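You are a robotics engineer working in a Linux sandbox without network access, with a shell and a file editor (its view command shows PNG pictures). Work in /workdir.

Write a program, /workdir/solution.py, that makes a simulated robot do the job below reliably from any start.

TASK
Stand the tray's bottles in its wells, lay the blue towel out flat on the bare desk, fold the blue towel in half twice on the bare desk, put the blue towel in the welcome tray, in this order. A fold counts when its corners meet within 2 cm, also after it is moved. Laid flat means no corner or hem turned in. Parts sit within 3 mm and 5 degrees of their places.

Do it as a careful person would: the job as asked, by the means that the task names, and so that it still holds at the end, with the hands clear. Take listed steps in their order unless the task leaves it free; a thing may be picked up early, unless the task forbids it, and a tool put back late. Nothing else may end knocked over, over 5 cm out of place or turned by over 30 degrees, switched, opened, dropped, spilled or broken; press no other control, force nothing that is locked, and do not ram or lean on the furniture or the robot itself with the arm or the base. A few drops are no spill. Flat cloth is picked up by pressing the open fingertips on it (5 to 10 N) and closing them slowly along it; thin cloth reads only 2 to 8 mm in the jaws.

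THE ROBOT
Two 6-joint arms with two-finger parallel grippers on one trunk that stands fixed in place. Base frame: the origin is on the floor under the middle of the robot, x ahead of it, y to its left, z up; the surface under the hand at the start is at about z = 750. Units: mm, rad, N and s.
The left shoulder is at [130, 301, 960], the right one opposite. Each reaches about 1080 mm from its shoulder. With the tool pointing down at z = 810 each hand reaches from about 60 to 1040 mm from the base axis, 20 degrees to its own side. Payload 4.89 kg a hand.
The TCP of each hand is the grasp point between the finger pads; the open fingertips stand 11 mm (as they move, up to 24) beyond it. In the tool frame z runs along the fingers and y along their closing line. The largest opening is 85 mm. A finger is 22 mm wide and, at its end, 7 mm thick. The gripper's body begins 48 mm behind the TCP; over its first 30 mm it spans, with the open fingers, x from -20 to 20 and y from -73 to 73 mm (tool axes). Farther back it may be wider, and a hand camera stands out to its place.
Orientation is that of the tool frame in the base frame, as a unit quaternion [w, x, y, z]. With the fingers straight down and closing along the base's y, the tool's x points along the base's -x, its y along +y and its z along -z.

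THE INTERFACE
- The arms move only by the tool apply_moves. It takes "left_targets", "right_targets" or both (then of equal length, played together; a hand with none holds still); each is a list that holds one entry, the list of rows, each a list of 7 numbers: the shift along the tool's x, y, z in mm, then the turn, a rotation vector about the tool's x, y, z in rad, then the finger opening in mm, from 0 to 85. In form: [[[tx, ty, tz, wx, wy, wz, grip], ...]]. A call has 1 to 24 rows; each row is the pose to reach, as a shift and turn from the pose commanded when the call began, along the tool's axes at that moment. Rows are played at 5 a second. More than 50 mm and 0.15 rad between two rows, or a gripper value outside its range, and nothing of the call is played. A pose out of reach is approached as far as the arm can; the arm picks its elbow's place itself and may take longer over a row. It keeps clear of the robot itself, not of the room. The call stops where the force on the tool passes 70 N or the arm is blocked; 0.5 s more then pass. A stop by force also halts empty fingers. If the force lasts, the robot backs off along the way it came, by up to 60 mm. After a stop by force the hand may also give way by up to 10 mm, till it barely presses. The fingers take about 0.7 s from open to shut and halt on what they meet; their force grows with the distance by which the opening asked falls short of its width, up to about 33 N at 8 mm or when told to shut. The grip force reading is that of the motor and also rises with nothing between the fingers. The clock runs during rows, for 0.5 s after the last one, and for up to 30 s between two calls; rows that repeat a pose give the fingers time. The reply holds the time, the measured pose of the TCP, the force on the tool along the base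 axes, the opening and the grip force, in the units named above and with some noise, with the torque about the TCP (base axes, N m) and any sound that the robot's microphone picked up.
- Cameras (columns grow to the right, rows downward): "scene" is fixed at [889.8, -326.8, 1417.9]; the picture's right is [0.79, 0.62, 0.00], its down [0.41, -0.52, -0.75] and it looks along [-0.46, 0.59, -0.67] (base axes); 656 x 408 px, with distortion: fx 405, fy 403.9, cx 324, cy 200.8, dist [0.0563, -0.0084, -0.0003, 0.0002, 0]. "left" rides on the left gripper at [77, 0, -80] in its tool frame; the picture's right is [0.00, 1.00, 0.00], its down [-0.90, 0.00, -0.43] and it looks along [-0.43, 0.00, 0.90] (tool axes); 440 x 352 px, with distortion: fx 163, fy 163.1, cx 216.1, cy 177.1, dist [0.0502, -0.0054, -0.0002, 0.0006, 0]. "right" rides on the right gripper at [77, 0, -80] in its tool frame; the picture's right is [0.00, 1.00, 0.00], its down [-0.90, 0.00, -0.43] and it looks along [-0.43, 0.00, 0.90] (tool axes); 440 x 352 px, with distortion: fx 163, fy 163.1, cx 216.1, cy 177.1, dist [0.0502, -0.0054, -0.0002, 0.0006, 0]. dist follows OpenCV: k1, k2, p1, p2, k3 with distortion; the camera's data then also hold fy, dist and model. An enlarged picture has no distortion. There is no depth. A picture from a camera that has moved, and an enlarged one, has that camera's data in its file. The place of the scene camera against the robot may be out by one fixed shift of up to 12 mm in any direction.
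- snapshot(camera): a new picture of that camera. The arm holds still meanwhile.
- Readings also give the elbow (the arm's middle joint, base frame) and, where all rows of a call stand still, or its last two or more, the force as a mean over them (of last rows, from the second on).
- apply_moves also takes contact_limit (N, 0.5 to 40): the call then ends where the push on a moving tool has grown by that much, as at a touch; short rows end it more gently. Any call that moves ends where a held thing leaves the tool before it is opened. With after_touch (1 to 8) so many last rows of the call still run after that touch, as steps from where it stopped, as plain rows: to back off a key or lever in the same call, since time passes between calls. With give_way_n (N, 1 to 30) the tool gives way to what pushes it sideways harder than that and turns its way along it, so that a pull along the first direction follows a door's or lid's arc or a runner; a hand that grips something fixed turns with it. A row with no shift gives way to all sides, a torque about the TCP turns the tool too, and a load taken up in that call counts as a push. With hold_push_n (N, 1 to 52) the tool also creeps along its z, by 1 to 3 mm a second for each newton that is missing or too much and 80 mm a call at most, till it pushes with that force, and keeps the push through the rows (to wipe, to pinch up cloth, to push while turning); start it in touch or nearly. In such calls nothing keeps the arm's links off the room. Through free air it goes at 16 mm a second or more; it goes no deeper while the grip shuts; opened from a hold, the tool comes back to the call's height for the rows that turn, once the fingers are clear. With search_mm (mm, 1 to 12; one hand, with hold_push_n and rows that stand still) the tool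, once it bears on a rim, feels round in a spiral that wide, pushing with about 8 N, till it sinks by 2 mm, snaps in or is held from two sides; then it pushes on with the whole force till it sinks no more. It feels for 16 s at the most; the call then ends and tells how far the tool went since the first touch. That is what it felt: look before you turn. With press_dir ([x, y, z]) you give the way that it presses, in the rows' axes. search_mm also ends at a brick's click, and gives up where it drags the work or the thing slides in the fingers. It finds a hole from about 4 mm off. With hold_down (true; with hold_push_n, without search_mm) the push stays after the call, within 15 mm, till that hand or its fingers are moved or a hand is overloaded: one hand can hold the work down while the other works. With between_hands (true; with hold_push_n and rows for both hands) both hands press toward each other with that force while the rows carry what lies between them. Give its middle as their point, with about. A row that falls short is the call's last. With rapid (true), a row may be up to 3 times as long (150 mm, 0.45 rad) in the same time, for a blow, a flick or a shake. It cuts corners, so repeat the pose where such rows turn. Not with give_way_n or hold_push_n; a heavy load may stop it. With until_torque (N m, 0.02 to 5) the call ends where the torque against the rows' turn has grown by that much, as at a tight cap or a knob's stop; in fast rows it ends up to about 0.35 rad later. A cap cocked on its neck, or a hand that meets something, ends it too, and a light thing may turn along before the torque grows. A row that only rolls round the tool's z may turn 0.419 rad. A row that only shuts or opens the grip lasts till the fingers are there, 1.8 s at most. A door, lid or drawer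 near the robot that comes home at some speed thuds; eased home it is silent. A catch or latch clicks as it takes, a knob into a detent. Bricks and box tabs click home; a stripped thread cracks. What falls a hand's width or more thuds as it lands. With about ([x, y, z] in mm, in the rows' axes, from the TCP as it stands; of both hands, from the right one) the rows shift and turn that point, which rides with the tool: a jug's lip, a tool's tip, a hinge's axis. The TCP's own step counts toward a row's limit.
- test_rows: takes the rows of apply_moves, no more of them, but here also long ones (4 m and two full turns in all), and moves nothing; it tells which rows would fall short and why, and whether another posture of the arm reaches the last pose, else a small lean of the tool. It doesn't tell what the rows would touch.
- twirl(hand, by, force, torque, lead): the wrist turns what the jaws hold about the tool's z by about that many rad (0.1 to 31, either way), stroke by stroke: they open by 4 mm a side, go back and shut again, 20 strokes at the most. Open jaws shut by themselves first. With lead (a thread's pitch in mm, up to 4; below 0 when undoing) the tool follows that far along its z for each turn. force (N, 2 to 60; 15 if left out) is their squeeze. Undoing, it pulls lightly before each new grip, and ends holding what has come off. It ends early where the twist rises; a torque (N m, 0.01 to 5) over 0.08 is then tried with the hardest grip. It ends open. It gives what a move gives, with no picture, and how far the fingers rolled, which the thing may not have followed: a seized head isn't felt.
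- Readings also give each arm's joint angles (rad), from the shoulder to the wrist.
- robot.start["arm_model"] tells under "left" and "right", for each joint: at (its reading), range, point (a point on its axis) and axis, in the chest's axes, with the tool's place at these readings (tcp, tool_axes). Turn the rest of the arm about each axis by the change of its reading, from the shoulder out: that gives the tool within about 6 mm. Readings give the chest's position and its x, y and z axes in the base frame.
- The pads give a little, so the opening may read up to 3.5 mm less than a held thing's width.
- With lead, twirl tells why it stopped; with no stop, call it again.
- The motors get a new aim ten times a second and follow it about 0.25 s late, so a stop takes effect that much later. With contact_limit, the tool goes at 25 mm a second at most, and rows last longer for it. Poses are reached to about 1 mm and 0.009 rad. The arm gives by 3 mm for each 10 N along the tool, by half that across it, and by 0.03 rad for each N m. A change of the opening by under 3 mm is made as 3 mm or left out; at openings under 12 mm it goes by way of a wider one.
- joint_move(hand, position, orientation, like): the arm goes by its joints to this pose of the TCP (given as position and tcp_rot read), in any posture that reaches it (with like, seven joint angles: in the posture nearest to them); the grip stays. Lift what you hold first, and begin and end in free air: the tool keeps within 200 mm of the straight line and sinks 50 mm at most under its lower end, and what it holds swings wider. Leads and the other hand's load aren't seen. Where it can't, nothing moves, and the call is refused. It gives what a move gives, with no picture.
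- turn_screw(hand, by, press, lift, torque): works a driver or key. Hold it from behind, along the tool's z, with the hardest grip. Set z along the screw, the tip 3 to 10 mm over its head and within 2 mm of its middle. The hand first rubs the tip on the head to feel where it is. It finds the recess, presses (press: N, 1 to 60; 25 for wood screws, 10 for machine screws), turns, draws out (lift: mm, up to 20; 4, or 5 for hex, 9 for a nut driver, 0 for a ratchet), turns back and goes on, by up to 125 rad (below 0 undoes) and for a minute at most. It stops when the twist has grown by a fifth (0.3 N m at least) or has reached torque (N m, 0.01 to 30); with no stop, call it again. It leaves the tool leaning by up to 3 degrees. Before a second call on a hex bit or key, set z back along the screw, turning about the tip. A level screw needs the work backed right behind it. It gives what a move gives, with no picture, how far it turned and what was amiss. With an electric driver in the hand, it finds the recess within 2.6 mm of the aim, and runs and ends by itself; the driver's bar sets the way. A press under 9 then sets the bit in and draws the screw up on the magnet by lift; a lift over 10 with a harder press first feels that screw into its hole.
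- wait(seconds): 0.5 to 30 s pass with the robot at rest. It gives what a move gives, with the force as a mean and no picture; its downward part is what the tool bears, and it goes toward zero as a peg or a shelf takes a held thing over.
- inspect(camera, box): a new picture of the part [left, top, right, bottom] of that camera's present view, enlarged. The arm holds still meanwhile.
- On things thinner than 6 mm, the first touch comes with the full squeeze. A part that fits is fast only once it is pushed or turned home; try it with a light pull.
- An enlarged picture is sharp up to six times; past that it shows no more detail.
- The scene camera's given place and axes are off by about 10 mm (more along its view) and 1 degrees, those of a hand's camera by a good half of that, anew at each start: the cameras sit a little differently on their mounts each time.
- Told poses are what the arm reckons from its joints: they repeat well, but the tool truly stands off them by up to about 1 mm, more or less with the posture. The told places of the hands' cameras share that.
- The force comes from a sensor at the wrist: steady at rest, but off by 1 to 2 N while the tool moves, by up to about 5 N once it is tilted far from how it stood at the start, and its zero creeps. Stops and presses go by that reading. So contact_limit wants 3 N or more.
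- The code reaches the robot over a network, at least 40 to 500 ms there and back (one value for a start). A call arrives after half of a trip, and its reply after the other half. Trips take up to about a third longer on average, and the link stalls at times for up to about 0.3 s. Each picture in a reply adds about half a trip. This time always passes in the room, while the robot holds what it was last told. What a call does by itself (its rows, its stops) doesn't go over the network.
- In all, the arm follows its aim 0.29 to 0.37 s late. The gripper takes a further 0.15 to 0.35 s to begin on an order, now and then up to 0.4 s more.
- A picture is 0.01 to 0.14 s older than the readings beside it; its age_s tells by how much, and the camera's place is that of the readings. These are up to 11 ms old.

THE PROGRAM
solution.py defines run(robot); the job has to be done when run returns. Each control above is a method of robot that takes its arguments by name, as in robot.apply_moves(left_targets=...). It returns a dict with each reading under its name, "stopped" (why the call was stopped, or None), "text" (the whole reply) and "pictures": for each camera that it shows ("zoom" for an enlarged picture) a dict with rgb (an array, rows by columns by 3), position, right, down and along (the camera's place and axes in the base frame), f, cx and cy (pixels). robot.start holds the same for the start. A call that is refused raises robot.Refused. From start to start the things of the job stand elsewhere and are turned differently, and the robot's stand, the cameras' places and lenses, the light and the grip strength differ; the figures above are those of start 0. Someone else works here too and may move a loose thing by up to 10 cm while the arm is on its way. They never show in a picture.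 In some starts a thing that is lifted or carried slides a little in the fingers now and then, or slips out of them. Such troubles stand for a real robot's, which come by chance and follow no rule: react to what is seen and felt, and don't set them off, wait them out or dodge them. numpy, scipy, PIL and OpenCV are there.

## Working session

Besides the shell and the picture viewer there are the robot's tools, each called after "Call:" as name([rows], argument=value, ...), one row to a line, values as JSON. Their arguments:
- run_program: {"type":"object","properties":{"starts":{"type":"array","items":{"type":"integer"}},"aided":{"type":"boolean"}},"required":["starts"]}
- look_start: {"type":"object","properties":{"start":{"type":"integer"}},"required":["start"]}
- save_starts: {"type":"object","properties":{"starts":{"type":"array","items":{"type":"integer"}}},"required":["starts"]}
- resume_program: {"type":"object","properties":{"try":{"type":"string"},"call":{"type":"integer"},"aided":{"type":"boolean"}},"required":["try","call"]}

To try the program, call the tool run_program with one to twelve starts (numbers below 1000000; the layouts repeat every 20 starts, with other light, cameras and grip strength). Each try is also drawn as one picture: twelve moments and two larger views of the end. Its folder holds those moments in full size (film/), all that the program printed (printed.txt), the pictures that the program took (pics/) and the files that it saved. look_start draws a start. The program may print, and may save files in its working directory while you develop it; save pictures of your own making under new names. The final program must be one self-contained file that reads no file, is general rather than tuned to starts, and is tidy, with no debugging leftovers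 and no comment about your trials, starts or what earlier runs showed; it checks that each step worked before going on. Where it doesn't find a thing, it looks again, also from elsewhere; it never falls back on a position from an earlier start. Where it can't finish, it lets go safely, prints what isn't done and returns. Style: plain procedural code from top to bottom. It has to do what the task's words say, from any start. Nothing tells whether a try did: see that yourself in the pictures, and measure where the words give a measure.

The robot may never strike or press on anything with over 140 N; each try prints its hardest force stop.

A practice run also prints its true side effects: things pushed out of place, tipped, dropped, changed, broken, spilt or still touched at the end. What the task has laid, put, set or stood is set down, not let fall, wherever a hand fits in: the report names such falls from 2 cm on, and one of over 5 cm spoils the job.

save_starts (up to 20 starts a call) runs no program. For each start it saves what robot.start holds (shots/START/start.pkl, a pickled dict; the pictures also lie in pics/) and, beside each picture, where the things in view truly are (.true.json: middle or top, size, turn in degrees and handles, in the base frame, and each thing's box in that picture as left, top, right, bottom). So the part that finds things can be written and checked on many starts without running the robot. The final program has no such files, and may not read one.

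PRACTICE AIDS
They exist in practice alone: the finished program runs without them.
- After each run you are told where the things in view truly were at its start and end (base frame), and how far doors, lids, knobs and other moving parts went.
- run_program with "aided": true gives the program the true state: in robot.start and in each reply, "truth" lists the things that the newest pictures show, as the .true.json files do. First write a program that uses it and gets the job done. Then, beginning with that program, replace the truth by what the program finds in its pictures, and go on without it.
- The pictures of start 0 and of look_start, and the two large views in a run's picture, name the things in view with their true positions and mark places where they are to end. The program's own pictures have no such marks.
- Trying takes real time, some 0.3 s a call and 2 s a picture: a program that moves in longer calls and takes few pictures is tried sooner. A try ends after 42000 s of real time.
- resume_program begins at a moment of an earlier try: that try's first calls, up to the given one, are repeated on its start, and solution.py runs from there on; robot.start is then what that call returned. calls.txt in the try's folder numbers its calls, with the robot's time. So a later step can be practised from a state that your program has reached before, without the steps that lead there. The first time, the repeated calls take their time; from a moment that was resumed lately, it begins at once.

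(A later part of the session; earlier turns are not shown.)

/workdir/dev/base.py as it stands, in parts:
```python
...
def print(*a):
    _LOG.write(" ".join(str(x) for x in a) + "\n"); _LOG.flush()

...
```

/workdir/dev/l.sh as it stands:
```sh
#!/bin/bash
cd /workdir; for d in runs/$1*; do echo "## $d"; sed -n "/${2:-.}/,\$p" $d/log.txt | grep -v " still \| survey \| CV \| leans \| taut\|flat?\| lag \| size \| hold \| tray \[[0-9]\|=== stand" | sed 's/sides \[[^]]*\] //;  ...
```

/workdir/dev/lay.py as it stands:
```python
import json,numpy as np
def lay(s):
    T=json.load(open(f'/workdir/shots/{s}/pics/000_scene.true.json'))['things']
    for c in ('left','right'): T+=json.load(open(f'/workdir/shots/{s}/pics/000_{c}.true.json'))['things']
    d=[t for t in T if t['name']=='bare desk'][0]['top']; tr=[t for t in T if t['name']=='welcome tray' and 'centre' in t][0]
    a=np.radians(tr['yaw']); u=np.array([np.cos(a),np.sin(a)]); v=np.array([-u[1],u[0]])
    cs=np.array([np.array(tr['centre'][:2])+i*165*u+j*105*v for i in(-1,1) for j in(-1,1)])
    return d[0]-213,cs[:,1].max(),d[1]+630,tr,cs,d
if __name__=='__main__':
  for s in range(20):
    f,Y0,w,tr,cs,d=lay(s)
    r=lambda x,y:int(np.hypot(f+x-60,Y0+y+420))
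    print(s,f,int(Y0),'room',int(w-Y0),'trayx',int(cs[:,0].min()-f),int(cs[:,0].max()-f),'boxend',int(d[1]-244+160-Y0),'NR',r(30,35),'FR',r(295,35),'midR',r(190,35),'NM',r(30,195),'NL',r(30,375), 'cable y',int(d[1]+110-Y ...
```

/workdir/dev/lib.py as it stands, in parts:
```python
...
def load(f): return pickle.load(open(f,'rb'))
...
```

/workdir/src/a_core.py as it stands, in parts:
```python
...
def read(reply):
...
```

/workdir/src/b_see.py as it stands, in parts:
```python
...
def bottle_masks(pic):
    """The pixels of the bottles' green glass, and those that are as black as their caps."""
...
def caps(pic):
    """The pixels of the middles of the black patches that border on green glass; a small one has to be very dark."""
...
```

```bash
cd /workdir && cat src/g_fold.py; cat dev/hooks.py dev/folds.py dev/lib.py
```

```text
# ---------------------------------------------------------------- folding, and into the tray

def midline_poses(outline):
    """Poses that pinch the towel at the middles of its short sides; None unless it lies flat along the bare desk."""
    if not (lies_flat(outline) and on_bare_desk(outline)):
        return None
    corners = as_rectangle(outline)[0]
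    a, b = (corners[0] + corners[3]) / 2, (corners[1] + corners[2]) / 2
    along = unit(b - a)
    return pair_poses(a + 18 * along + [CREEP, 0], b - 18 * along + [CREEP, 0], 36) if abs(along[1]) > 0.9 else None


def fold_frame(outline, way):
    """The middle of the folded towel, its long axis that points about this way, and its length."""
    corners = as_rectangle(outline)[0]
    along = unit(corners[1] + corners[2] - corners[0] - corners[3])
    axes = np.c_[along, across(along)] * np.sign(along @ way)
    local = (outline - corners.mean(0)) @ axes
    ends, sides = local[np.abs(local[:, 1]) < 30, 0], local[np.abs(local[:, 0]) < 30, 1]
    return corners.mean(0) + axes @ [ends.max() + ends.min(), sides.max() + sides.min()] / 2, axes[:, 0], np.ptp(ends)


def check_size(outline, long, short, leeway, trouble):
    """Raises this trouble unless the outline fills a rectangle of about this size."""
    sides = sorted(cv2.minAreaRect(outline.astype(np.float32))[1], reverse=True)
    log("size", np.round(sides), round(area(outline) / long / short, 2))  # dev
    if np.abs(np.subtract(sides, (long, short))).max() > leeway or area(outline) < 0.88 * long * short:
        raise Trouble(trouble)


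def first_fold():
    """Lifts the towel by its midline, so that its halves hang together, and lays them down to one side."""
    poses = midline_poses(survey())
    if not poses:
        raise Trouble("the towel no longer lies flat")
    pinch(poses, 36)
    span = norm(fingertips("left")[:2] - fingertips("right")[:2])
    lift(HANDS, DESK + 170)
    end = on_desk(75, 45)
    lay_down({"right": end, "left": end + [0, span]}, toward(np.pi), 133)
    let_go(HANDS, 36, toward(np.pi))


def trail(tip, way, end, axis):
    """The (point, way) steps that draw a folded towel from tip to end, so that it swings in behind and lies along the axis."""
    steps, drag = [], tip - 120 * way
    while (end - tip) @ axis > 8 and len(steps) < 70:
        aim = end - max((end - drag) @ axis - 220, 0) * axis
        tip = tip + 16 * toward(heading(way) + np.clip(3 * wrap(heading(aim - drag) - heading(way)), -1.3, 1.3))
        way = unit(tip - drag)
        drag = tip - 120 * way
        steps.append((tip, way))
    return steps


def slanted(h, tip, way, lean):
    """The pose with the shut fingertips at this point and the hand leaning ahead along the way, its jaws closing along it."""
    R = down(heading(way) + SIDE[h] * np.pi / 2, lean, heading(-way))
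    return tip - tip_length(0) * R[:, 2], R


def draw(h, steps, lean):
    """Draws the held fold through (point, way) steps, the hand leaning ahead this much, or as far as there is room."""
    leans = [next((less for less in np.arange(lean, -0.7, -0.05) if fits(h, *slanted(h, *step, less))), None) for step in steps]
    if None in leans:
        raise Trouble("there is no room for the hand on the towel's way")
    leans = [min(other + 0.08 * abs(i - j) for j, other in enumerate(leans)) for i in range(len(leans))]
    log("leans", np.round(leans[::3], 2).tolist())  # dev
    travel({h: [(*slanted(h, *step, lean), None) for step, lean in zip(steps, leans)]}, speed=120)
    check_held([h])


def sweep_shut(p, R, width, side):
    """Rows that shut the left hand's jaws while the finger on this side stays where it is."""
    openings = np.r_[width, np.linspace(width, 0, 13), 0, 0]
    return [(p + side * (width - max(opening, 7)) / 2 * R[:, 1], R, opening) for opening in openings]


def second_fold():
    """Pinches both layers at the right end, and lays that end on the left one."""
    outline = survey(on_desk(140, 225), DESK + 7)
    dev_strip(outline)  # dev
    check_size(outline, TOWEL_LONG, TOWEL_SHORT / 2, 14, "the first fold is askew")
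    first, last = far_corners(outline)
    way = unit(last - first)
    start, end = first + 56 * way + 58 * across(way), last - 64 * way + 54 * across(way)
    R = down(heading(way) - np.pi / 2, 0.12, heading(way))
    p = at(start, DESK + 10) - tip_length(62) * R[:, 2] - 31 * R[:, 1]
    hover({"left": (p, R)}, 62)
    move("left", p + 15 * UP)
    touch_down("left", p[2] - 10)
    play({"left": sweep_shut(hand["left"]["p"], R, 62, 1)}, hold_push_n=7, press_dir=(-R[2]).tolist())
    log("pinch", hands())  # dev
    if hand["left"]["opening"] < 6:
        raise Trouble("the jaws did not catch both layers")
    lean = next((lean for lean in (0.3, 0.2, 0.1) if fits("left", *slanted("left", at(end + 10 * way, DESK + 27), -way, -lean))), 0)
    arc = [slanted("left", at(start + part * (end - start), DESK + z), -way, -lean * part) + (None,)
           for part, z in ((0.08, 50), (0.25, 105), (0.5, 140), (0.8, 84), (1, 27))]
    travel({"left": arc}, speed=100, rest=1)
    log("hold", hands())  # dev
    move("left", grip=40, rest=3)
    move("left", *slanted("left", at(end + 65 * way, DESK + 27), -way, 0.25 - lean), speed=60)


def hem_corner(outline, way):
    """The far corner at the end that this way points to."""
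    return outline[np.argmax(outline @ (way - across(way)))]


def top_corner(pic, corner, way, z):
    """The top layer's corner: slanted rays from within the towel meet its border first, which is followed till it turns or ends."""
    alongs, sides = np.arange(-75, 25, 0.33)[:, None, None], np.arange(26, -50, -0.33)[:, None]
    rays = corner + alongs * way + (sides - alongs / 2) * across(way)
    size = pic["f"] / norm(pic["position"] - at(corner, z))
    sharpness = size * gaussian_gradient_magnitude(np.log(channels(pic)[2] + 8), 0.5 * size, mode="nearest")
    edges = (sample(pic, sharpness, at(rays, z)) > 0.11) & in_view(pic, at(rays, z), 4)
    edges[-1] = True
    first = median_filter(edges.argmax(0), 15, mode="nearest")
    count = np.r_[first[3:] - first[:-3] > 9, True].argmax() + 1
    dev_border(rays[first, np.arange(len(first))], count, sharpness)  # dev
    return hem_corner(rays[np.minimum(first[:count] + 5, len(rays) - 1), np.arange(count)], way)


def draw_top_layer(corner, way, shift):
    """Pinches the top layer's end beside this corner of it, shifts it, and pats it down."""
    R = down(heading(way) - np.pi / 2)
    p = at(corner - 10 * way + 40 * across(way), DESK + 17.5 + tip_length(40))
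    hover({"left": (p, R)}, 40)
    move("left", p, speed=60)
    play({"left": [(q + (tip_length(opening) - tip_length(40)) * UP, R, opening) for q, _, opening in sweep_shut(p, R, 40, -1)]})
    log("top layer", hands(), D["last"]["left_force"])  # dev
    p = hand["left"]["p"]
    travel({"left": [(p + at(part * shift, z), None, None) for part, z in ((0, 25), (1, 25), (1, 4))]}, speed=60)
    move("left", grip=40, rest=3)
    pat = corner + shift - 14 * way + 18 * across(way)
    travel({"left": [(p + at(shift + 20 * way, 20), None, None), (at(pat, 840), None, None), (at(pat, 815), None, 0)]}, speed=80, rest=3)
    touch_down("left", DESK + 20, 12)


def stroke_top_layer(corner, way, shift):
    """Rests both open fingers lightly on the top layer, and slides it over the others, which the tray's wall holds back."""
    p = at(corner - 25 * way + 44 * across(way), TRAY_FLOOR + 15 + tip_length(50))
    R = down(heading(way) - np.pi)
    if not fits("left", p + at(shift, 0), R):
        R = down(heading(way))
    hover({"left": (p, R)}, 50)
    move("left", p + 25 * UP)
    touch_down("left", TRAY_FLOOR + 10, 3)
    log("touch", hands(), D["last"]["left_force"])  # dev
    move("left", hand["left"]["p"] + 2 * UP, rest=2)
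    move("left", hand["left"]["p"] + at(shift, 0), speed=40, rest=2)


def bring_corners_together(outline, floor, shift_top_layer, gain):
    """Brings the top layer up to the corner of the others: it runs round the outside of the fold, and so lags behind."""
    way = fold_frame(outline, toward(np.pi / 2))[1]
    corner = hem_corner(outline, way)
    for _ in range(14):
        pic = look_at("left", at(corner - 20 * way + 15 * across(way), floor + 20), 190, 62, -2.0, -0.28)
        log("CV", "desk" if floor == DESK else "tray", D["n"] - 1, *np.round(corner, 1), *np.round(way, 4), floor + 20)  # dev
        seen = towel_outline(pic, floor + 4, 8)
        if seen is None or norm(hem_corner(seen, way) - corner) > 32:
            raise Moved("the towel is no longer where it was")
        corner = hem_corner(seen, way)
        world["outline"] = outline + corner - hem_corner(outline, way)
        top = top_corner(pic, corner, way, floor + 26)
        shift = corner + 4 * across(way) - top
        dev_stack(corner, top, way, floor)  # dev
        if norm(shift) < 7.5:
            return
        shift_top_layer(top, way, shift * min(gain, 25 / norm(shift)))
    raise Trouble("the towel's corners do not meet")


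def folded_on_desk():
    outline = survey(on_desk(140, 320), DESK + 12)
    fold_report("FOLD2", outline, toward(-np.pi / 2))  # dev
    check_size(outline, TOWEL_LONG / 2, TOWEL_SHORT / 2, 18, "the second fold is askew")
    return outline


def even_out_on_desk():
    bring_corners_together(folded_on_desk(), DESK, draw_top_layer, 1.0)


def take_by_fold(h, fold, way):
    """Slides one finger of the slanted hand under the last fold, and grips it."""
    for lean in (0.87, 0.77, 0.67):
        R = slanted(h, np.zeros(3), way, lean)[1]
        lower_tip = tip_length(44) * R[:, 2] - 29 * R[:, 1] * np.sign(R[2, 1])
        start = at(fold + 24 * way, DESK + 1.5) - lower_tip
        if fits(h, start + 75 * UP, R) and fits(h, start + 8 * UP, R):
            break
    else:
        raise Trouble("the folded towel lies out of reach")
    hover({h: (start, R)}, 44)
    move(h, start + 15 * UP)
    touch_down(h, start[2] - 6)
    move(h, hand[h]["p"] + 2 * UP)
    move(h, hand[h]["p"] - at(30 * way, 0), speed=40)
    move(h, grip=0, rest=2)
    log("fold gripped", hands(), towel_truth())  # dev
    check_held([h])


def put_in_tray():
    """Draws the towel by its fold over the tray's rim, and high over the bottles if they stand in its way."""
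    axis = world["tray"]["axis"]
    inward = -axis * np.sign(axis[1])
    heights = ([0, 15, 55, 290, 400], [41, 65, 135, 135, 40]) if inward @ axis > 0 else ([0, 30, 290, 330], [41, 55, 55, 28])
    middle, way, length = fold_frame(folded_on_desk(), inward)
    take_by_fold("left", middle + length / 2 * way, way)
    end = compartment() + 72 * inward
    steps = trail(fingertips("left")[:2], way, end, inward)[:-1] + [(end, inward)]
    draw("left", [(at(tip, DESK + np.interp((end - tip) @ inward, *heights)), way) for tip, way in steps], 0.87)
    move("left", grip=28, rest=3)
    along = hand["left"]["R"][:, 2]
    move("left", *slanted("left", fingertips("left") - 60 * along, inward, min(np.arccos(-along[2]), 0.55)), speed=80)
    travel({"left": [rise("left", 950)]})


def folded_in_tray():
    outline = survey(compartment(), TRAY_FLOOR + 12)
    fold_report("TRAY", outline, toward(-np.pi / 2))  # dev
    log("in tray", ((as_rectangle(outline)[0] - compartment()) @ tray_axes()).round().tolist())  # dev
    check_size(outline, TOWEL_LONG / 2, TOWEL_SHORT / 2, 30, "the towel has come unfolded")
    if np.any(np.abs((outline - compartment()) @ tray_axes()) > COMPARTMENT_HALF + 6):
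        raise Trouble("the towel lies on the tray's rim")
    return outline


def even_out_in_tray():
    bring_corners_together(folded_in_tray(), TRAY_FLOOR, stroke_top_layer, 1.3)
    folded_in_tray()


import pickle, time
D = {"n": 0, "log": open("log.txt", "w"), "t": 0}

def log(*a):
    D["log"].write(f"{D['t']:.0f} " + " ".join(str(x) for x in a) + "\n"); D["log"].flush()

def rel(P):
    P = np.array(P, float)
    P[..., 0] -= world.get("front", 0); P[..., 1] -= world.get("tray_end", 0)
    return str(P.round().astype(int).tolist()).replace(" ", "")

def dev_read(reply):
    D["n"] += 1
    D["t"] = reply.get("t", D["t"])
    if reply.get("truth"):
        D["truth"] = reply["truth"]
    if reply.get("stopped") and "changed by as much" not in reply["stopped"]:
        log("STOP", reply["stopped"][:150], hands())
    D["last"] = reply

def hands():
    return " ".join(f"{h[0]}{rel(hand[h]['p'])}o={hand[h]['opening']}" for h in HANDS)

def dev_keep(h, pic):
    pickle.dump((pic, D.get("truth"), {h: dict(hand[h]) for h in HANDS}, {k: v for k, v in world.items() if k != "robot"}), open(f"{D['n'] - 1:03d}_{h[0]}.pkl", "wb"))

def truth(name):
    return [t for t in D.get("truth", []) if t["name"] == name]

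def towel_truth():
    t = truth("blue towel")
    if not t: return ""
    c = np.array(t[0]['own_corners'])
    d = norm(c[:, None] - c)
    extra = f" SPREAD {d.max():.0f}" if d.max() < 80 else f" PAIRS {np.sort(d, 1)[:, 1].max():.0f}" if np.sort(d, 1)[:, 1].max() < 50 else ""
    return f"open {t[0]['lies_open']} top {t[0]['top_z']:.0f} {rel(c)}{extra}"

def tray_truth(wells, bottles):
    T = [t for t in truth("welcome tray") if "centre" in t]
    out = ""
    if T:
        a = np.radians(T[0]["yaw"]); c = np.array(T[0]["centre"][:2]) + 132 * toward(a)
        out += f"wellerr {(wells.mean(0) - c).round(1)}"
        W = [c + k * 63 * across(toward(a)) for k in (-1, 0, 1)]
        for t in truth("mouthwash bottle"):
            p = np.array(t["centre"][:2])
            e = min([b - p for b in bottles], key=norm).round() if bottles else None
            out += f" | z{t['centre'][2]:.0f} t{t['tilt']} w{min(norm(w - p) for w in W):.0f}"
    return out

def held_truth():
    T = truth("mouthwash bottle")
    if not T: return ""
    b = min(T, key=lambda t: norm(np.array(t["centre"][:2]) - hand["right"]["p"][:2]))
    return f"held {(np.array(b['centre']) - hand['right']['p']).round()} tilt {b['tilt']}"

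def fold_report(tag, outline, way):
    middle, along, length = fold_frame(outline, way)
    local = (outline - middle) @ np.c_[along, across(along)]
    widths = [round(np.ptp(local[np.abs(local[:, 0] - s * (length / 2 - 25)) < 10, 1])) for s in (-1, 0, 1)]
    extra = ""
    if truth("blue towel"):
        c = np.array(truth("blue towel")[0]["own_corners"]); c = c[np.argsort(c[:, 2])]
        l = (c[:, :2] - middle) @ np.c_[along, across(along)]
        if tag == "FOLD1":
            ends = [l[l[:, 0] * s > 0] for s in (-1, 1)]
            extra = "top-bottom " + " ".join(str((e[-1] - e[0]).round().astype(int).tolist()) for e in ends if len(e))
        else:
            d = l - l.mean(0)
            extra = f"along {d[:, 0].round().astype(int).tolist()} across {d[:, 1].round().astype(int).tolist()} XY {norm(l[:, None] - l).max():.0f} 3D {norm(c[:, None] - c).max():.0f}"
        extra += f" z {(c[:, 2] - 750).astype(int).tolist()}"
    log(tag, f"call {D['n'] - 1} len {length:.0f} widths {widths} sides {as_rectangle(outline)[1].round().astype(int).tolist()} area {area(outline) / TOWEL_LONG / TOWEL_SHORT:.3f}", extra)

def dev_border(*a):
    D["border"] = a

def cview(tag, corner, way, z, yaw):
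    look_at("left", at(corner - 15 * way - [15, 0], z), 190, 55, yaw, -0.28)
    log("CV", tag, D["n"] - 1, *np.round(corner, 1), *np.round(way, 4), z)

def dev_strip(outline):
    fold_report("FOLD1", outline, toward(np.pi / 2))
    if P.get("f1"):
        first, last = far_corners(outline)
        way = unit(last - first)
        cview("f1r", first, -way, DESK + 8, 2.2)
        cview("f1l", last, way, DESK + 8, -2.0)

def dev_stack(base, top, way, floor):
    A = np.c_[way, across(way)]
    out = ""
    if truth("blue towel"):
        c = np.array(truth("blue towel")[0]["own_corners"]); c = c[np.argsort(c[:, 2])]
        out = f"true {((c[:, :2] - base) @ A).round().astype(int).tolist()} z {(c[:, 2] - floor).round().astype(int).tolist()} XY {norm(c[:, None, :2] - c[:, :2]).max():.0f} 3D {norm(c[:, None] - c).max():.0f}"
    log("STACK", ((top - base) @ A).round().astype(int).tolist(), out)

def dev_begin(robot):
    D["impatience"] = P.get("impatience", 0)
    if not P.get("pkl"):
        return 0
    p = np.array(robot.start["left_position"]); q = np.array(robot.start["right_position"])
    def d(f):
        hd = pickle.load(open(f, "rb"))[2]
        return norm(hd["left"]["p"] - p) + norm(hd["right"]["p"] - q)
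    pic, tr, hd, w = pickle.load(open(min(["/workdir/runs/" + f for f in P["pkl"].split()], key=d), "rb"))
    world.update(w)
    for h in HANDS:
        hand[h]["grip"] = 85 if hand[h]["opening"] > 20 else 0
        hand[h]["fix"] = hd[h]["fix"]
    return P["step"]
import os,sys,glob,pickle,numpy as np,cv2
sys.path.insert(0,'/workdir/dev')
os.chdir('/tmp')
exec(''.join(open(f).read() for f in sorted(glob.glob('/workdir/src/*.py'))+['/workdir/dev/hooks.py']))
os.chdir('/workdir')
from lay import lay
np.set_printoptions(precision=1,suppress=True,linewidth=200)
def load(f): return pickle.load(open(f,'rb'))
def set_layout(s):
    f,Y0,w,tr,cs,d=lay(s)
    u = toward(np.radians(tr["yaw"])); v = across(u) * np.sign(across(u)[0])
    note_tray(np.array([tr["centre"][:2] + 132 * u + k * 63 * v for k in (-1, 0, 1)]), -u)
    world.update(front=d[0] - 225, wall=d[1] + 642)
```

```bash
cd /workdir && dev/l.sh 069_start113 "=== look" 170 | head -120
```

```text
## runs/069_start113
0 === look_around 0
47 calibrate 10 [3.5, -1.7, 0.8, -1.2, -2.2, -6.8, 1.8, -0.6, -1.1, 5.0, -2.8, 0.4, -0.1] 1.7
73 grip l[81,413,1080]o=85.2 r[113,-205,799]o=29.7
76 well seen [array([ 0.2, -0.7])] l[81,413,1080]o=85.2 r[192,-242,854]o=29.7
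76 held 43.0 held [-1. -0. -1.] tilt 0
84 seat l[81,413,1080]o=85.2 r[192,-298,801]o=29.7 held [-1. -1. -1.] tilt 0
103 grip l[81,412,1080]o=85.2 r[152,-134,799]o=30.0
106 well seen [array([-0.6, -0.6])] l[81,412,1080]o=85.2 r[129,-241,854]o=21.6
106 held 35.0 held [  3.   5. -54.] tilt 9
135 grip l[81,412,1081]o=85.2 r[132,-178,799]o=29.7
137 well seen [array([-0.5, -0.6])] l[82,412,1081]o=85.2 r[128,-242,854]o=29.7
137 held 42.0 held [-1. -1. -0.] tilt 0
142 seat l[81,412,1081]o=85.2 r[128,-298,802]o=29.7 held [-1. -1. -1.] tilt 0
162 grip l[81,412,1081]o=85.2 r[192,-298,801]o=29.7
165 well seen [] l[81,412,1081]o=85.2 r[64,-242,851]o=29.7
165 held 45.0 held [-1.  0. -3.] tilt 0
197 grip l[81,412,1080]o=85.2 r[129,-187,799]o=29.7
199 well seen [array([ 0.3, -0.3])] l[81,412,1080]o=85.2 r[181,-248,855]o=29.7
199 held 43.0 held [-1.  0. -1.] tilt 1
205 seat l[81,412,1080]o=85.2 r[178,-304,803]o=29.7 held [-1. -0. -0.] tilt 1
224 grip l[81,412,1080]o=85.2 r[104,-65,799]o=30.0
227 well seen [array([-0.8, -0.6])] l[81,412,1080]o=85.2 r[55,-244,855]o=30.0
227 held 63.0 held [ -1.  -0. -21.] tilt 0
248 lying [149,-312] [ 1.   -0.09]
262 grip l[81,411,1079]o=85.2 r[151,-284,804]o=0.0
262 trouble the jaws missed the bottle
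272 lying [150,-311] [ 1.   -0.09]
286 grip l[81,411,1079]o=85.2 r[152,-284,804]o=0.0
286 trouble the jaws missed the bottle
295 lying [149,-310] [ 0.99 -0.1 ]
309 grip l[81,411,1079]o=85.2 r[153,-283,804]o=0.0
309 trouble the jaws missed the bottle
319 lying [150,-310] [ 0.99 -0.1 ]
333 grip l[81,412,1079]o=85.2 r[152,-283,804]o=0.0
333 trouble the jaws missed the bottle
342 lying [150,-311] [ 1.   -0.09]
356 grip l[81,411,1079]o=85.2 r[152,-285,804]o=0.0
356 trouble the jaws missed the bottle
374 grip l[81,412,1079]o=85.2 r[124,-162,799]o=29.7
376 well seen [array([-1.2, -0.6])] l[81,412,1079]o=85.2 r[55,-242,854]o=29.7
376 held 45.0 held [-2. -0. -1.] tilt 0
385 seat l[81,412,1079]o=85.2 r[51,-299,801]o=29.7 held [-1. -0. -1.] tilt 0
393 === lay_out_flat 236
400 spread False 27 [[218,119],[133,316]] stalls 0
468 spread True 957 [[51,388],[106,27]] stalls 0
520 === first_fold 279
554 === second_fold 295
563 FOLD1 call 298 len 396 widths [138, 150, 150] area 0.491 top-bottom [-1, -4] [-1, -5] z [3, 3, 8, 14]
573 pinch l[142,73,779]o=8.7
583 === even_out_on_desk 306
585 FOLD2 call 308 len 199 widths [156, 153, 150] area 0.255 along [-7, -6, -2, 15] across [-7, -1, 7, 2] XY 23 3D 32 z [3, 8, 15, 26]
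590 STACK [-13, -1] true [[9, 11], [8, 5], [5, -3], [-12, 2]] z [3, 8, 15, 26] XY 23 3D 32
606 top layer l[174,372,792]o=5.1 [0.9, 1.2, 3.0]
621 STACK [-3, 2] true [[7, 12], [7, 6], [4, -2], [-5, 6]] z [3, 8, 14, 22] XY 14 3D 23
629 === put_in_tray 323
635 FOLD2 call 326 len 195 widths [156, 155, 150] area 0.252 along [-4, -4, -1, 8] across [-6, 0, 8, -1] XY 14 3D 23 z [3, 8, 14, 22]
647 fold gripped l[141,229,788]o=11.7 open 0.26 top 789 [[201,418,753],[209,403,774],[215,415,764],[207,418,758]] SPREAD 27
668 === even_out_in_tray 341
676 TRAY call 344 len 212 widths [152, 153, 151] area 0.266 along [-13, -13, 6, 21] across [-5, 0, 4, 1] XY 34 3D 40 z [9, 14, 21, 29]
676 in tray [[-98.0, -70.0], [109.0, -68.0], [113.0, 77.0], [-88.0, 70.0]]
680 STACK [-30, -1] true [[3, 5], [3, 0], [-16, -3], [-31, 0]] z [3, 8, 15, 23] XY 34 3D 40
686 touch l[150,-86,792]o=50.4 [-0.4, 0.6, 3.7]
692 STACK [-22, 0] true [[-4, 4], [2, -1], [-15, -4], [-23, 1]] z [3, 8, 15, 24] XY 25 3D 30
698 touch l[149,-72,793]o=50.1 [0.6, 0.5, 3.1]
704 STACK [-15, 3] true [[-4, 4], [3, -1], [-14, -3], [-15, 3]] z [3, 8, 15, 24] XY 18 3D 24
710 touch l[146,-64,794]o=50.1 [-0.1, 0.1, 3.0]
716 STACK [-15, 1] true [[-5, 3], [2, -1], [-15, -4], [-15, 2]] z [3, 8, 14, 24] XY 17 3D 24
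722 touch l[147,-62,793]o=50.1 [-0.2, 0.2, 2.9]
727 STACK [-14, 1] true [[-6, 3], [3, -1], [-14, -4], [-14, 2]] z [3, 8, 14, 24] XY 17 3D 24
733 touch l[146,-60,793]o=50.1 [-0.1, 0.6, 3.5]
739 STACK [-13, 3] true [[-6, 3], [3, 0], [-14, -4], [-14, 2]] z [3, 8, 14, 24] XY 17 3D 24
745 touch l[146,-60,794]o=50.1 [-0.5, 0.3, 2.8]
751 STACK [-14, 1] true [[-6, 3], [3, -1], [-14, -4], [-14, 2]] z [3, 8, 14, 24] XY 17 3D 24
757 touch l[147,-60,793]o=50.1 [-0.1, 0.7, 2.8]
762 STACK [-13, 2] true [[-7, 2], [3, -1], [-14, -5], [-14, 2]] z [3, 8, 14, 24] XY 17 3D 23
768 touch l[145,-60,793]o=50.1 [0.1, 0.4, 3.7]
774 STACK [-13, 1] true [[-7, 3], [2, -1], [-14, -5], [-14, 1]] z [3, 8, 14, 24] XY 16 3D 23
780 touch l[147,-59,793]o=50.1 [-0.7, 0.4, 3.8]
785 STACK [-12, 2] true [[-8, 2], [3, -1], [-12, -4], [-13, 2]] z [3, 8, 14, 23] XY 15 3D 21
791 touch l[146,-57,793]o=50.4 [-0.4, 0.7, 3.1]
797 STACK [-11, 3] true [[-7, 3], [3, 0], [-12, -3], [-12, 3]] z [3, 8, 14, 24] XY 15 3D 22
803 touch l[145,-58,793]o=50.4 [0.7, 1.1, 3.2]
808 STACK [-12, 2] true [[-7, 3], [3, 0], [-12, -4], [-12, 2]] z [3, 8, 14, 24] XY 15 3D 22
814 touch l[146,-57,794]o=50.4 [-0.2, 0.8, 3.0]
820 STACK [-12, 1] true [[-7, 2], [3, -1], [-12, -4], [-12, 2]] z [3, 8, 14, 24] XY 15 3D 22
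826 touch l[145,-58,793]o=50.4 [-0.2, 0.5, 3.0]
831 STACK [-12, 2] true [[-7, 2], [3, -1], [-11, -3], [-12, 2]] z [3, 8, 14, 24] XY 15 3D 22
837 touch l[145,-58,793]o=50.4 [0.3, 0.2, 3.5]
840 SETBACK the towel's corners do not meet l[143,-43,794]o=50.4
845 === lay_out_flat 458
851 spread False 90 [[176,-207],[65,-35]] stalls 0
902 spread False -161 [[288,45],[296,246]] stalls 1
954 spread False -169 [[301,59],[298,259]] stalls 2
959 STOP stopped in row 21 (right hand): the force on the tool passed its limit at 130 N (the readings are from after the stop); the commanded pose is now the  l[289,258,
959 trouble stopped in row 21 (right hand): the force on the tool passed its limit at 130 N (the readings are from after the stop); the commanded pose is now the measured
972 spread False -170 [[302,59],[297,259]] stalls 0
1032 spread False -169 [[299,62],[303,262]] stalls 0
1086 spread False -171 [[296,59],[305,259]] stalls 1
1140 spread False -168 [[295,55],[298,255]] stalls 2
1151 STOP stopped in row 4 (left hand): the held thing left the tool; the commanded pose is now the measured one l[298,260,774]o=40.5 r[295,52,798]o=42.0
1190 spread False -180 [[303,46],[301,245]] stalls 3
1244 draw out
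1281 spread False 453 [[147,436],[147,227]] stalls 0
1344 spread False 848 [[216,281],[69,16]] stalls 0
1405 === first_fold 670
1443 === second_fold 688
1453 FOLD1 call 692 len 397 widths [143, 150, 141] area 0.493 top-bottom [3, -7] [2, -10] z [3, 5, 7, 18]
1463 pinch l[151,74,780]o=10.5
1472 === even_out_on_desk 700
1475 FOLD2 call 702 len 197 widths [148, 149, 151] area 0.246 along [-1, -3, -3, 7] across [-6, 4, 3, -2] XY 12 3D 19 z [3, 6, 13, 20]
1480 STACK [-5, 3] true [[0, 9], [1, -1], [2, 0], [-8, 5]] z [3, 6, 13, 20] XY 12 3D 19
1488 === put_in_tray 707
1495 FOLD2 call 710 len 198 widths [148, 150, 151] area 0.246 along [-1, -3, -3, 7] across [-6, 4, 3, -2] XY 12 3D 19 z [3, 6, 13, 20]
1506 fold gripped l[144,233,789]o=9.3 open 0.25 top 798 [[204,412,770],[199,423,753],[209,425,756],[208,425,763]] SPREAD 21
1526 === even_out_in_tray 725
1535 TRAY call 728 len 207 widths [154, 151, 151] area 0.262 along [-12, -12, 4, 19] across [-8, 2, 3, 4] XY 33 3D 37 z [9, 12, 20, 25]
1535 in tray [[-98.0, -72.0], [106.0, -67.0], [103.0, 82.0], [-99.0, 72.0]]
1540 STACK [-25, -3] true [[1, 10], [1, 0], [-15, -1], [-29, -2]] z [3, 6, 14, 19] XY 33 3D 37
1546 touch l[152,-82,793]o=50.4 [0.2, -0.1, 3.0]
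```

```bash
cd /workdir && dev/l.sh 069_start115 "=== lay" 150; dev/l.sh 069_start109 "=== lay" 150
```

```text
## runs/069_start115
192 === lay_out_flat 100
200 spread False 46 [[215,49],[128,258]] stalls 0
264 drag [[48,241],[140,55]]
279 pinch l[77,236,781]o=2.4
291 spread False 74 [[193,276],[126,42]] stalls 0
350 drag [[-11,116],[140,55]]
369 pinch l[13,137,782]o=6.4
379 drag [[336,42],[110,339]]
399 pinch l[320,68,780]o=5.3
411 spread False 176 [[106,75],[114,353]] stalls 0
471 spread True 734 [[281,14],[287,388]] stalls 0
531 spread True 931 [[28,410],[74,49]] stalls 0
596 spread True 920 [[66,410],[69,34]] stalls 1
657 spread False 875 [[72,414],[69,37]] stalls 2
715 spread True 921 [[115,392],[159,24]] stalls 3
774 === first_fold 293
818 === second_fold 309
827 FOLD1 call 312 len 399 widths [147, 150, 147] area 0.500 top-bottom [2, -3] [3, -5] z [3, 3, 8, 12]
840 pinch l[149,74,780]o=12.1
850 === even_out_on_desk 320
853 FOLD2 call 322 len 197 widths [151, 152, 152] area 0.249 along [-2, -5, -2, 9] across [-6, 0, 4, 2] XY 14 3D 24 z [3, 8, 16, 23]
858 STACK [-8, -8] true [[-1, 5], [2, -1], [-1, -5], [-12, -2]] z [3, 8, 16, 23] XY 14 3D 24
871 top layer l[172,389,792]o=5.3 [0.1, 1.5, 1.8]
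886 STACK [-3, 9] true [[-1, 6], [2, 0], [3, 12], [-3, 12]] z [3, 8, 15, 23] XY 13 3D 21
896 === put_in_tray 337
903 FOLD2 call 340 len 196 widths [148, 152, 153] area 0.246 along [1, -2, -3, 3] across [1, 8, -4, -5] XY 13 3D 21 z [3, 8, 15, 23]
916 fold gripped l[141,235,788]o=9.7 open 0.25 top 792 [[207,421,758],[195,422,765],[197,413,774],[201,418,753]] SPREAD 22
937 === even_out_in_tray 355
946 TRAY call 358 len 208 widths [153, 148, 150] area 0.262 along [-11, -11, 3, 19] across [-2, 2, 0, 0] XY 30 3D 36 z [9, 14, 21, 29]
946 in tray [[99.0, 92.0], [-106.0, 71.0], [-95.0, -71.0], [110.0, -55.0]]
951 STACK [-26, 2] true [[4, 5], [4, 1], [-10, 4], [-26, 4]] z [3, 8, 15, 23] XY 30 3D 36
958 touch l[182,-86,793]o=49.9 [0.9, 0.7, 2.5]
965 STACK [-14, 1] true [[-1, 4], [3, -1], [-7, 4], [-14, 2]] z [3, 8, 15, 23] XY 17 3D 24
972 touch l[181,-69,794]o=49.9 [-0.2, 0.4, 2.2]
978 STACK [-10, 3] true [[-1, 4], [3, -1], [-6, 4], [-10, 4]] z [3, 8, 15, 23] XY 14 3D 22
986 touch l[178,-65,794]o=50.4 [0.2, 0.6, 1.9]
992 STACK [-10, 3] true [[-1, 4], [3, 0], [-5, 5], [-10, 4]] z [3, 8, 15, 23] XY 14 3D 22
999 touch l[178,-65,795]o=50.4 [-0.3, 0.0, 0.8]
1005 STACK [-10, 4] true [[-1, 4], [3, 0], [-5, 5], [-10, 5]] z [3, 8, 15, 23] XY 14 3D 22
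1012 touch l[178,-65,794]o=50.4 [0.6, 0.4, 2.3]
1018 STACK [-8, 4] true [[-1, 4], [3, 0], [-4, 5], [-8, 5]] z [3, 8, 15, 23] XY 12 3D 21
1026 touch l[177,-64,794]o=49.9 [-0.3, 0.9, 1.2]
1032 STACK [-8, 4] true [[-1, 4], [3, 0], [-3, 5], [-8, 5]] z [3, 8, 15, 23] XY 12 3D 21
1039 touch l[177,-63,793]o=49.9 [0.1, 0.3, 2.1]
1045 STACK [-6, 3] true [[-3, 4], [3, 0], [0, 6], [-5, 4]] z [3, 8, 14, 24] XY 9 3D 21
1050 TRAY call 418 len 202 widths [152, 150, 152] area 0.254 along [2, -4, -1, 4] across [-1, 4, -2, -1] XY 9 3D 21 z [9, 14, 20, 30]
1050 in tray [[100.0, 94.0], [-96.0, 71.0], [-83.0, -69.0], [116.0, -55.0]]
## runs/069_start109
189 === lay_out_flat 100
196 spread False 93 [[191,100],[74,286]] stalls 0
265 spread False 718 [[67,253],[255,35]] stalls 0
332 drag [[83,325],[140,55]]
350 pinch l[113,320,782]o=6.8
362 drag [[254,191],[134,311]]
374 pinch l[245,164,796]o=9.9
389 drag [[130,144],[140,55]]
405 pinch l[122,172,787]o=7.1
417 spread False 107 [[76,51],[148,239]] stalls 2
480 drag [[304,60],[140,55]]
508 spread False 60 [[197,259],[129,42]] stalls 3
573 drag [[327,314],[110,324]]
587 pinch l[303,292,780]o=4.0
597 spread False 318 [[39,-10],[112,349]] stalls 4
647 drag [[327,20],[140,55]]
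664 pinch l[311,44,783]o=5.9
674 spread False 137 [[111,298],[140,44]] stalls 5
742 draw out
781 spread False 194 [[116,139],[157,460]] stalls 0
850 === first_fold 334
900 === second_fold 351
910 FOLD1 call 355 len 398 widths [151, 149, 153] area 0.504 top-bottom [3, -3] [4, -11] z [3, 6, 11, 16]
921 pinch l[152,69,779]o=8.7
931 === even_out_on_desk 363
934 FOLD2 call 365 len 201 widths [153, 151, 151] area 0.253 along [0, -4, -4, 8] across [-7, 3, 3, 1] XY 12 3D 22 z [3, 7, 13, 21]
938 STACK [-7, -4] true [[-2, 10], [2, 0], [2, 0], [-10, 1]] z [3, 7, 13, 21] XY 12 3D 22
950 top layer l[175,385,792]o=5.3 [0.0, 1.0, 2.7]
965 STACK [-1, 2] true [[-1, 10], [2, 0], [5, 8], [-2, 5]] z [3, 9, 14, 23] XY 11 3D 21
974 === put_in_tray 380
981 FOLD2 call 383 len 198 widths [149, 152, 150] area 0.248 along [3, -1, -4, 3] across [-4, 6, -2, 1] XY 11 3D 21 z [3, 9, 14, 23]
993 fold gripped l[149,227,788]o=8.1 open 0.24 top 791 [[212,416,759],[204,418,764],[208,409,773],[201,412,753]] SPREAD 21
1014 === even_out_in_tray 398
1023 TRAY call 401 len 207 widths [155, 149, 150] area 0.258 along [-9, -10, 4, 16] across [-8, 1, 2, 5] XY 29 3D 35 z [9, 14, 21, 28]
1023 in tray [[100.0, 81.0], [-97.0, 75.0], [-100.0, -69.0], [102.0, -66.0]]
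1028 STACK [-24, -7] true [[0, 8], [2, -1], [-13, -3], [-25, -6]] z [3, 8, 15, 22] XY 29 3D 35
1034 touch l[165,-84,793]o=49.9 [0.3, 0.2, 3.2]
1040 STACK [-13, -3] true [[-6, 6], [2, 0], [-11, -2], [-14, -2]] z [3, 9, 15, 21] XY 16 3D 21
1047 touch l[157,-68,793]o=50.5 [0.2, 0.1, 2.6]
1053 STACK [-10, 1] true [[-8, 5], [1, -1], [-9, -1], [-11, 3]] z [3, 9, 15, 23] XY 12 3D 20
1060 touch l[152,-63,793]o=50.5 [-0.7, 0.0, 2.7]
1066 STACK [-9, 1] true [[-8, 5], [1, -1], [-8, 0], [-10, 2]] z [3, 9, 15, 23] XY 11 3D 20
1072 touch l[151,-62,793]o=50.5 [-0.7, 0.0, 2.5]
1078 STACK [-7, 1] true [[-9, 3], [1, -2], [-5, 0], [-8, 2]] z [3, 8, 14, 23] XY 12 3D 20
1083 TRAY call 437 len 204 widths [149, 148, 152] area 0.251 along [4, -7, 0, 3] across [-3, 3, 1, -1] XY 12 3D 20 z [9, 14, 20, 29]
1083 in tray [[98.0, 86.0], [-94.0, 75.0], [-86.0, -70.0], [115.0, -63.0]]
```

```bash
cd /workdir && sed -n 1,75p runs/069_start113/log.txt | grep "tray\|STOP\|lying" | cut -c1-220; ls runs/069_start113/*.pkl | head -70 | xargs -n1 basename | tr '\n' ' '; sed -n 60,135p runs/069_start113/calls.txt | cut -c1-140
```

```text
62 tray [128,-297] loose [[107,-61],[112,-205],[153,-132]] empty 3 wellerr [0.2 2.2] | z798 t0 w238 | z798 t0 w167 | z798 t0 w94
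92 tray [128,-298] loose [[108,-61],[153,-133]] empty 2 wellerr [0.2 1.5] | z798 t0 w238 | z798 t0 w168 | z798 t0 w1
124 tray [128,-298] loose [[107,-61],[132,-178]] empty 2 wellerr [0.1 1.4] | z798 t0 w238 | z798 t0 w121 | z798 t0 w1
150 tray [127,-297] loose [[107,-61],[174,-275]] empty 1 wellerr [-0.1  1.6] | z798 t0 w238 | z798 t0 w1 | z798 t0 w1
186 tray [114,-302] loose [[104,-64],[128,-188]] empty 2 wellerr [-0.6  1.4] | z798 t0 w238 | z798 t0 w1 | z798 t0 w115
213 tray [115,-303] loose [[104,-64]] empty 1 wellerr [-0.4  0.3] | z798 t0 w238 | z798 t0 w0 | z798 t0 w0
246 tray [114,-302] loose [[123,-163],[162,-281]] empty 1 wellerr [-0.4  0.7] | z798 t0 w140 | z798 t0 w0 | z798 t0 w0
248 lying [149,-312] [ 1.   -0.09]
270 tray [114,-302] loose [[123,-163],[162,-282]] empty 1 wellerr [-0.6  0.9] | z798 t0 w140 | z798 t0 w0 | z798 t0 w0
272 lying [150,-311] [ 1.   -0.09]
293 tray [115,-302] loose [[123,-163],[163,-280]] empty 1 wellerr [-0.3  0.9] | z798 t0 w140 | z798 t0 w0 | z798 t0 w0
295 lying [149,-310] [ 0.99 -0.1 ]
316 tray [115,-303] loose [[123,-162],[162,-282]] empty 1 wellerr [-0.6  0.5] | z798 t0 w140 | z798 t0 w0 | z798 t0 w0
319 lying [150,-310] [ 0.99 -0.1 ]
340 tray [114,-302] loose [[123,-163],[162,-282]] empty 1 wellerr [-0.7  0.8] | z798 t0 w140 | z798 t0 w0 | z798 t0 w0
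342 lying [150,-311] [ 1.   -0.09]
363 tray [115,-303] loose [[123,-162]] empty 1 wellerr [-0.3  0.3] | z798 t0 w140 | z798 t0 w0 | z798 t0 w0
393 tray [114,-301] loose [[163,-280]] empty 0 wellerr [-1.2  0.6] | z798 t0 w3 | z798 t0 w0 | z798 t0 w0
003_r.pkl 005_r.pkl 007_r.pkl 009_r.pkl 011_r.pkl 013_r.pkl 016_l.pkl 018_l.pkl 020_l.pkl 022_l.pkl 024_l.pkl 027_r.pkl 030_l.pkl 033_r.pkl 035_r.pkl 037_r.pkl 041_r.pkl 050_r.pkl 052_r.pkl 054_r.pkl 058_r.pkl 061_l.pkl 069_r.pkl 071_r.pkl 073_r.pkl 077_r.pkl 085_r.pkl 087_r.pkl 089_r.pkl 093_r.pkl 096_l.pkl 104_r.pkl 106_r.pkl 108_r.pkl 112_r.pkl 120_r.pkl 122_r.pkl 124_r.pkl 128_r.pkl 131_l.pkl 139_r.pkl 141_r.pkl 155_r.pkl 157_r.pkl 171_r.pkl 173_r.pkl 187_r.pkl 189_r.pkl 203_r.pkl 205_r.pkl 219_r.pkl 221_r.pkl 223_r.pkl 227_r.pkl 236_r.pkl 239_l.pkl 241_l.pkl 260_l.pkl 262_l.pkl 279_l.pkl 281_l.pkl 283_l.pkl 298_l.pkl 300_l.pkl 308_l.pkl 310_l.pkl 312_l.pkl 320_l.pkl 323_r.pkl 326_l.pkl 60 109.7 s apply_moves
61 109.9 s inspect
62 113.5 s apply_moves
63 114.9 s apply_moves
64 117.1 s apply_moves
65 119.1 s apply_moves
66 120.7 s apply_moves
67 121.8 s apply_moves
68 123.6 s apply_moves
69 123.9 s inspect
70 125.8 s apply_moves
71 126.0 s inspect
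72 127.8 s apply_moves
73 128.0 s inspect
74 132.3 s apply_moves
75 134.7 s apply_moves
76 137.0 s apply_moves
77 137.2 s inspect
78 139.4 s apply_moves
79 142.4 s apply_moves
80 143.4 s apply_moves
81 145.7 s apply_moves
82 147.2 s apply_moves
83 148.3 s apply_moves
84 150.3 s apply_moves
85 150.5 s inspect
86 152.7 s apply_moves
87 153.0 s inspect
88 155.4 s apply_moves
89 155.6 s inspect
90 159.9 s apply_moves
91 161.9 s apply_moves
92 164.7 s apply_moves
93 164.9 s inspect
94 166.3 s apply_moves
95 169.7 s apply_moves
96 169.9 s inspect
97 173.5 s apply_moves
98 175.1 s apply_moves
99 179.5 s apply_moves
100 181.6 s apply_moves
101 183.2 s apply_moves
102 184.2 s apply_moves
103 186.1 s apply_moves
104 186.3 s inspect
105 188.3 s apply_moves
106 188.6 s inspect
107 190.3 s apply_moves
108 190.5 s inspect
109 194.8 s apply_moves
110 196.8 s apply_moves
111 199.2 s apply_moves
112 199.6 s inspect
113 201.8 s apply_moves
114 204.8 s apply_moves
115 205.9 s apply_moves
116 207.9 s apply_moves
117 209.5 s apply_moves
118 210.6 s apply_moves
119 212.6 s apply_moves
120 212.9 s inspect
121 215.1 s apply_moves
122 215.3 s inspect
123 217.2 s apply_moves
124 217.4 s inspect
125 221.7 s apply_moves
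126 223.7 s apply_moves
127 226.9 s apply_moves
128 227.1 s inspect
129 228.5 s apply_moves
130 231.2 s apply_moves
131 231.4 s inspect
132 234.0 s apply_moves
133 235.9 s apply_moves
134 239.5 s apply_moves
135 241.5 s apply_moves
```

```bash
cd /workdir && cat > /tmp/v1.py <<'E'
exec(open('/workdir/dev/lib.py').read())
ims=[]
for n in ('085_r','087_r','139_r','141_r'):
    pic,tr,hd,w=load(f'runs/069_start113/{n}.pkl')
    g,b=bottle_masks(pic)
    im=pic['rgb'].copy(); m=im.copy(); m[b]=(255,0,255); m[g]=(0,255,0)
    for c in caps(pic): cv2.circle(m,tuple(int(x) for x in c),4,(255,255,0),-1)
    ims.append(np.vstack([im,m])); print(im.shape)
cv2.imwrite('view/a.png',np.hstack(ims)[...,::-1])
E
python3 /tmp/v1.py
```

```text
(351, 440, 3)
(351, 440, 3)
(351, 440, 3)
(351, 440, 3)
```

View /workdir/view/a.png

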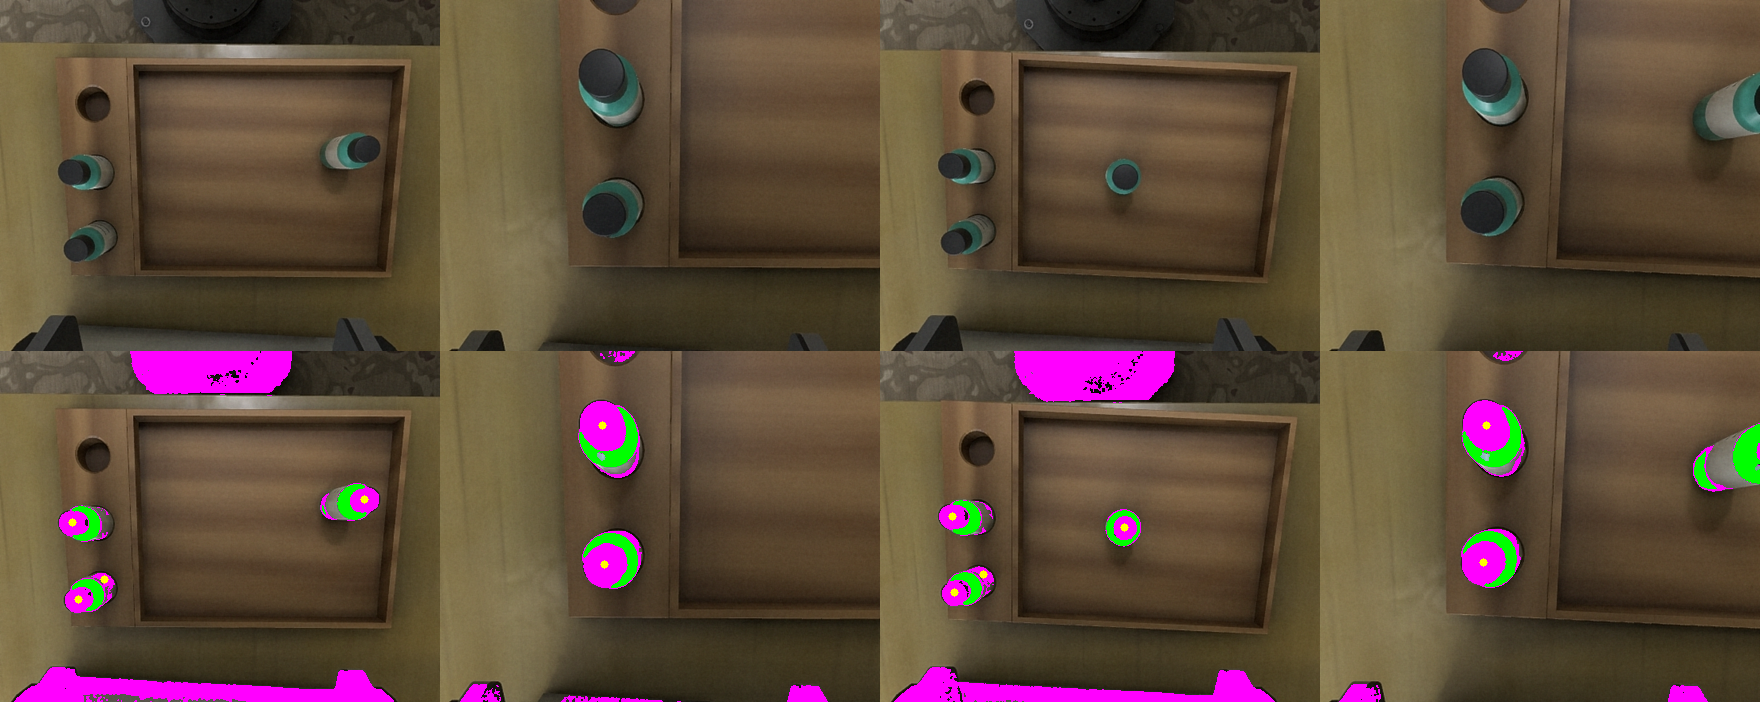

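```bash
cd /workdir && ls runs | sed 's/_start.*//' | uniq | tr '\n' ' '; ls dev; python3 - <<'E'
import glob,pickle
fs=glob.glob('/workdir/runs/*/*_r.pkl'); print(len(fs))
x=pickle.load(open('/workdir/runs/069_start113/085_r.pkl','rb'))
for t in x[1]: print(t)
E
```

```text
002 003 004 005 006 007 008 009 010 011 012 013 014 015 016 017 018 019 020 021 022 023 024 025 026 027 028 029 030 031 032 033 034 035 036 037 038 039 040 041 042 043 044 045 046 047 048 049 050 051 052 053 054 055 056 057 058 059 060 061 062 063 064 065 066 067 068 069 b.sh
base.py
cv.py
e1.py
e2.py
e3.py
e4.py
e5.py
e6.py
folds.py
hem.py
hooks.py
kin.py
l.sh
last.sh
lastn.sh
lay.py
lg.sh
lib.py
mk.sh
montage.py
mp.py
r_all.py
r_b2.py
r_bottles.py
r_common.py
r_e2e.py
r_f2.py
r_f3.py
r_g.py
r_grip.py
r_j.py
r_k.py
r_mid.py
r_p.py
r_q.py
r_seat.py
r_strip.py
r_t2.py
r_t3.py
r_t4.py
r_tr.py
r_tst.py
see1.py
src_018
src_034
src_035
src_051
src_057
st.py
sub.py
surveys.py
sv.py
tc.py
x.sh
924
{'name': 'welcome tray', 'centre': [517.0, 40.0, 764.0], 'size': [330.0, 210.0, 28.0], 'yaw': -90.0, 'tilt': 0, 'foot_top_z': [750.0, 778.0]}
{'name': 'mouthwash bottle', 'centre': [496.0, 145.0, 798.0], 'size': [30.0, 30.0, 84.0], 'yaw': -90.0, 'tilt': 0, 'foot_top_z': [756.0, 840.0]}
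{'name': 'mouthwash bottle', 'centre': [516.0, -91.0, 798.0], 'size': [30.0, 30.0, 84.0], 'yaw': -82.0, 'tilt': 0, 'foot_top_z': [756.0, 840.0]}
{'name': 'mouthwash bottle', 'centre': [580.0, -91.0, 798.0], 'size': [30.0, 30.0, 84.0], 'yaw': -100.0, 'tilt': 0, 'foot_top_z': [756.0, 840.0]}
{'name': 'blue towel', 'centre': [605.0, 416.0, 771.0], 'corners': [[689.0, 435.0, 755.0], [508.0, 541.0, 753.0], [519.0, 357.0, 771.0], [669.0, 309.0, 761.0]], 'top_z': 826.0, 'own_corners': [[613.0, 463.0, 753.0], [676.0, 350.0, 754.0], [613.0, 300.0, 755.0], [508.0, 508.0, 753.0]], 'lies_open': 0.3}
{'name': 'bare desk', 'top': [615.0, 244.0, 750.0], 'size': [1260.0, 426.0], 'yaw': -90.0}
{'name': 'welcome tray', 'top': [516.0, 73.0, 756.0], 'size': [248.0, 194.0], 'yaw': -90.0}
{'name': 'white box', 'centre': [812.0, 0.0, 825.0], 'size': [314.0, 234.0, 150.0], 'yaw': -93.0, 'tilt': 0, 'foot_top_z': [750.0, 900.0]}
```

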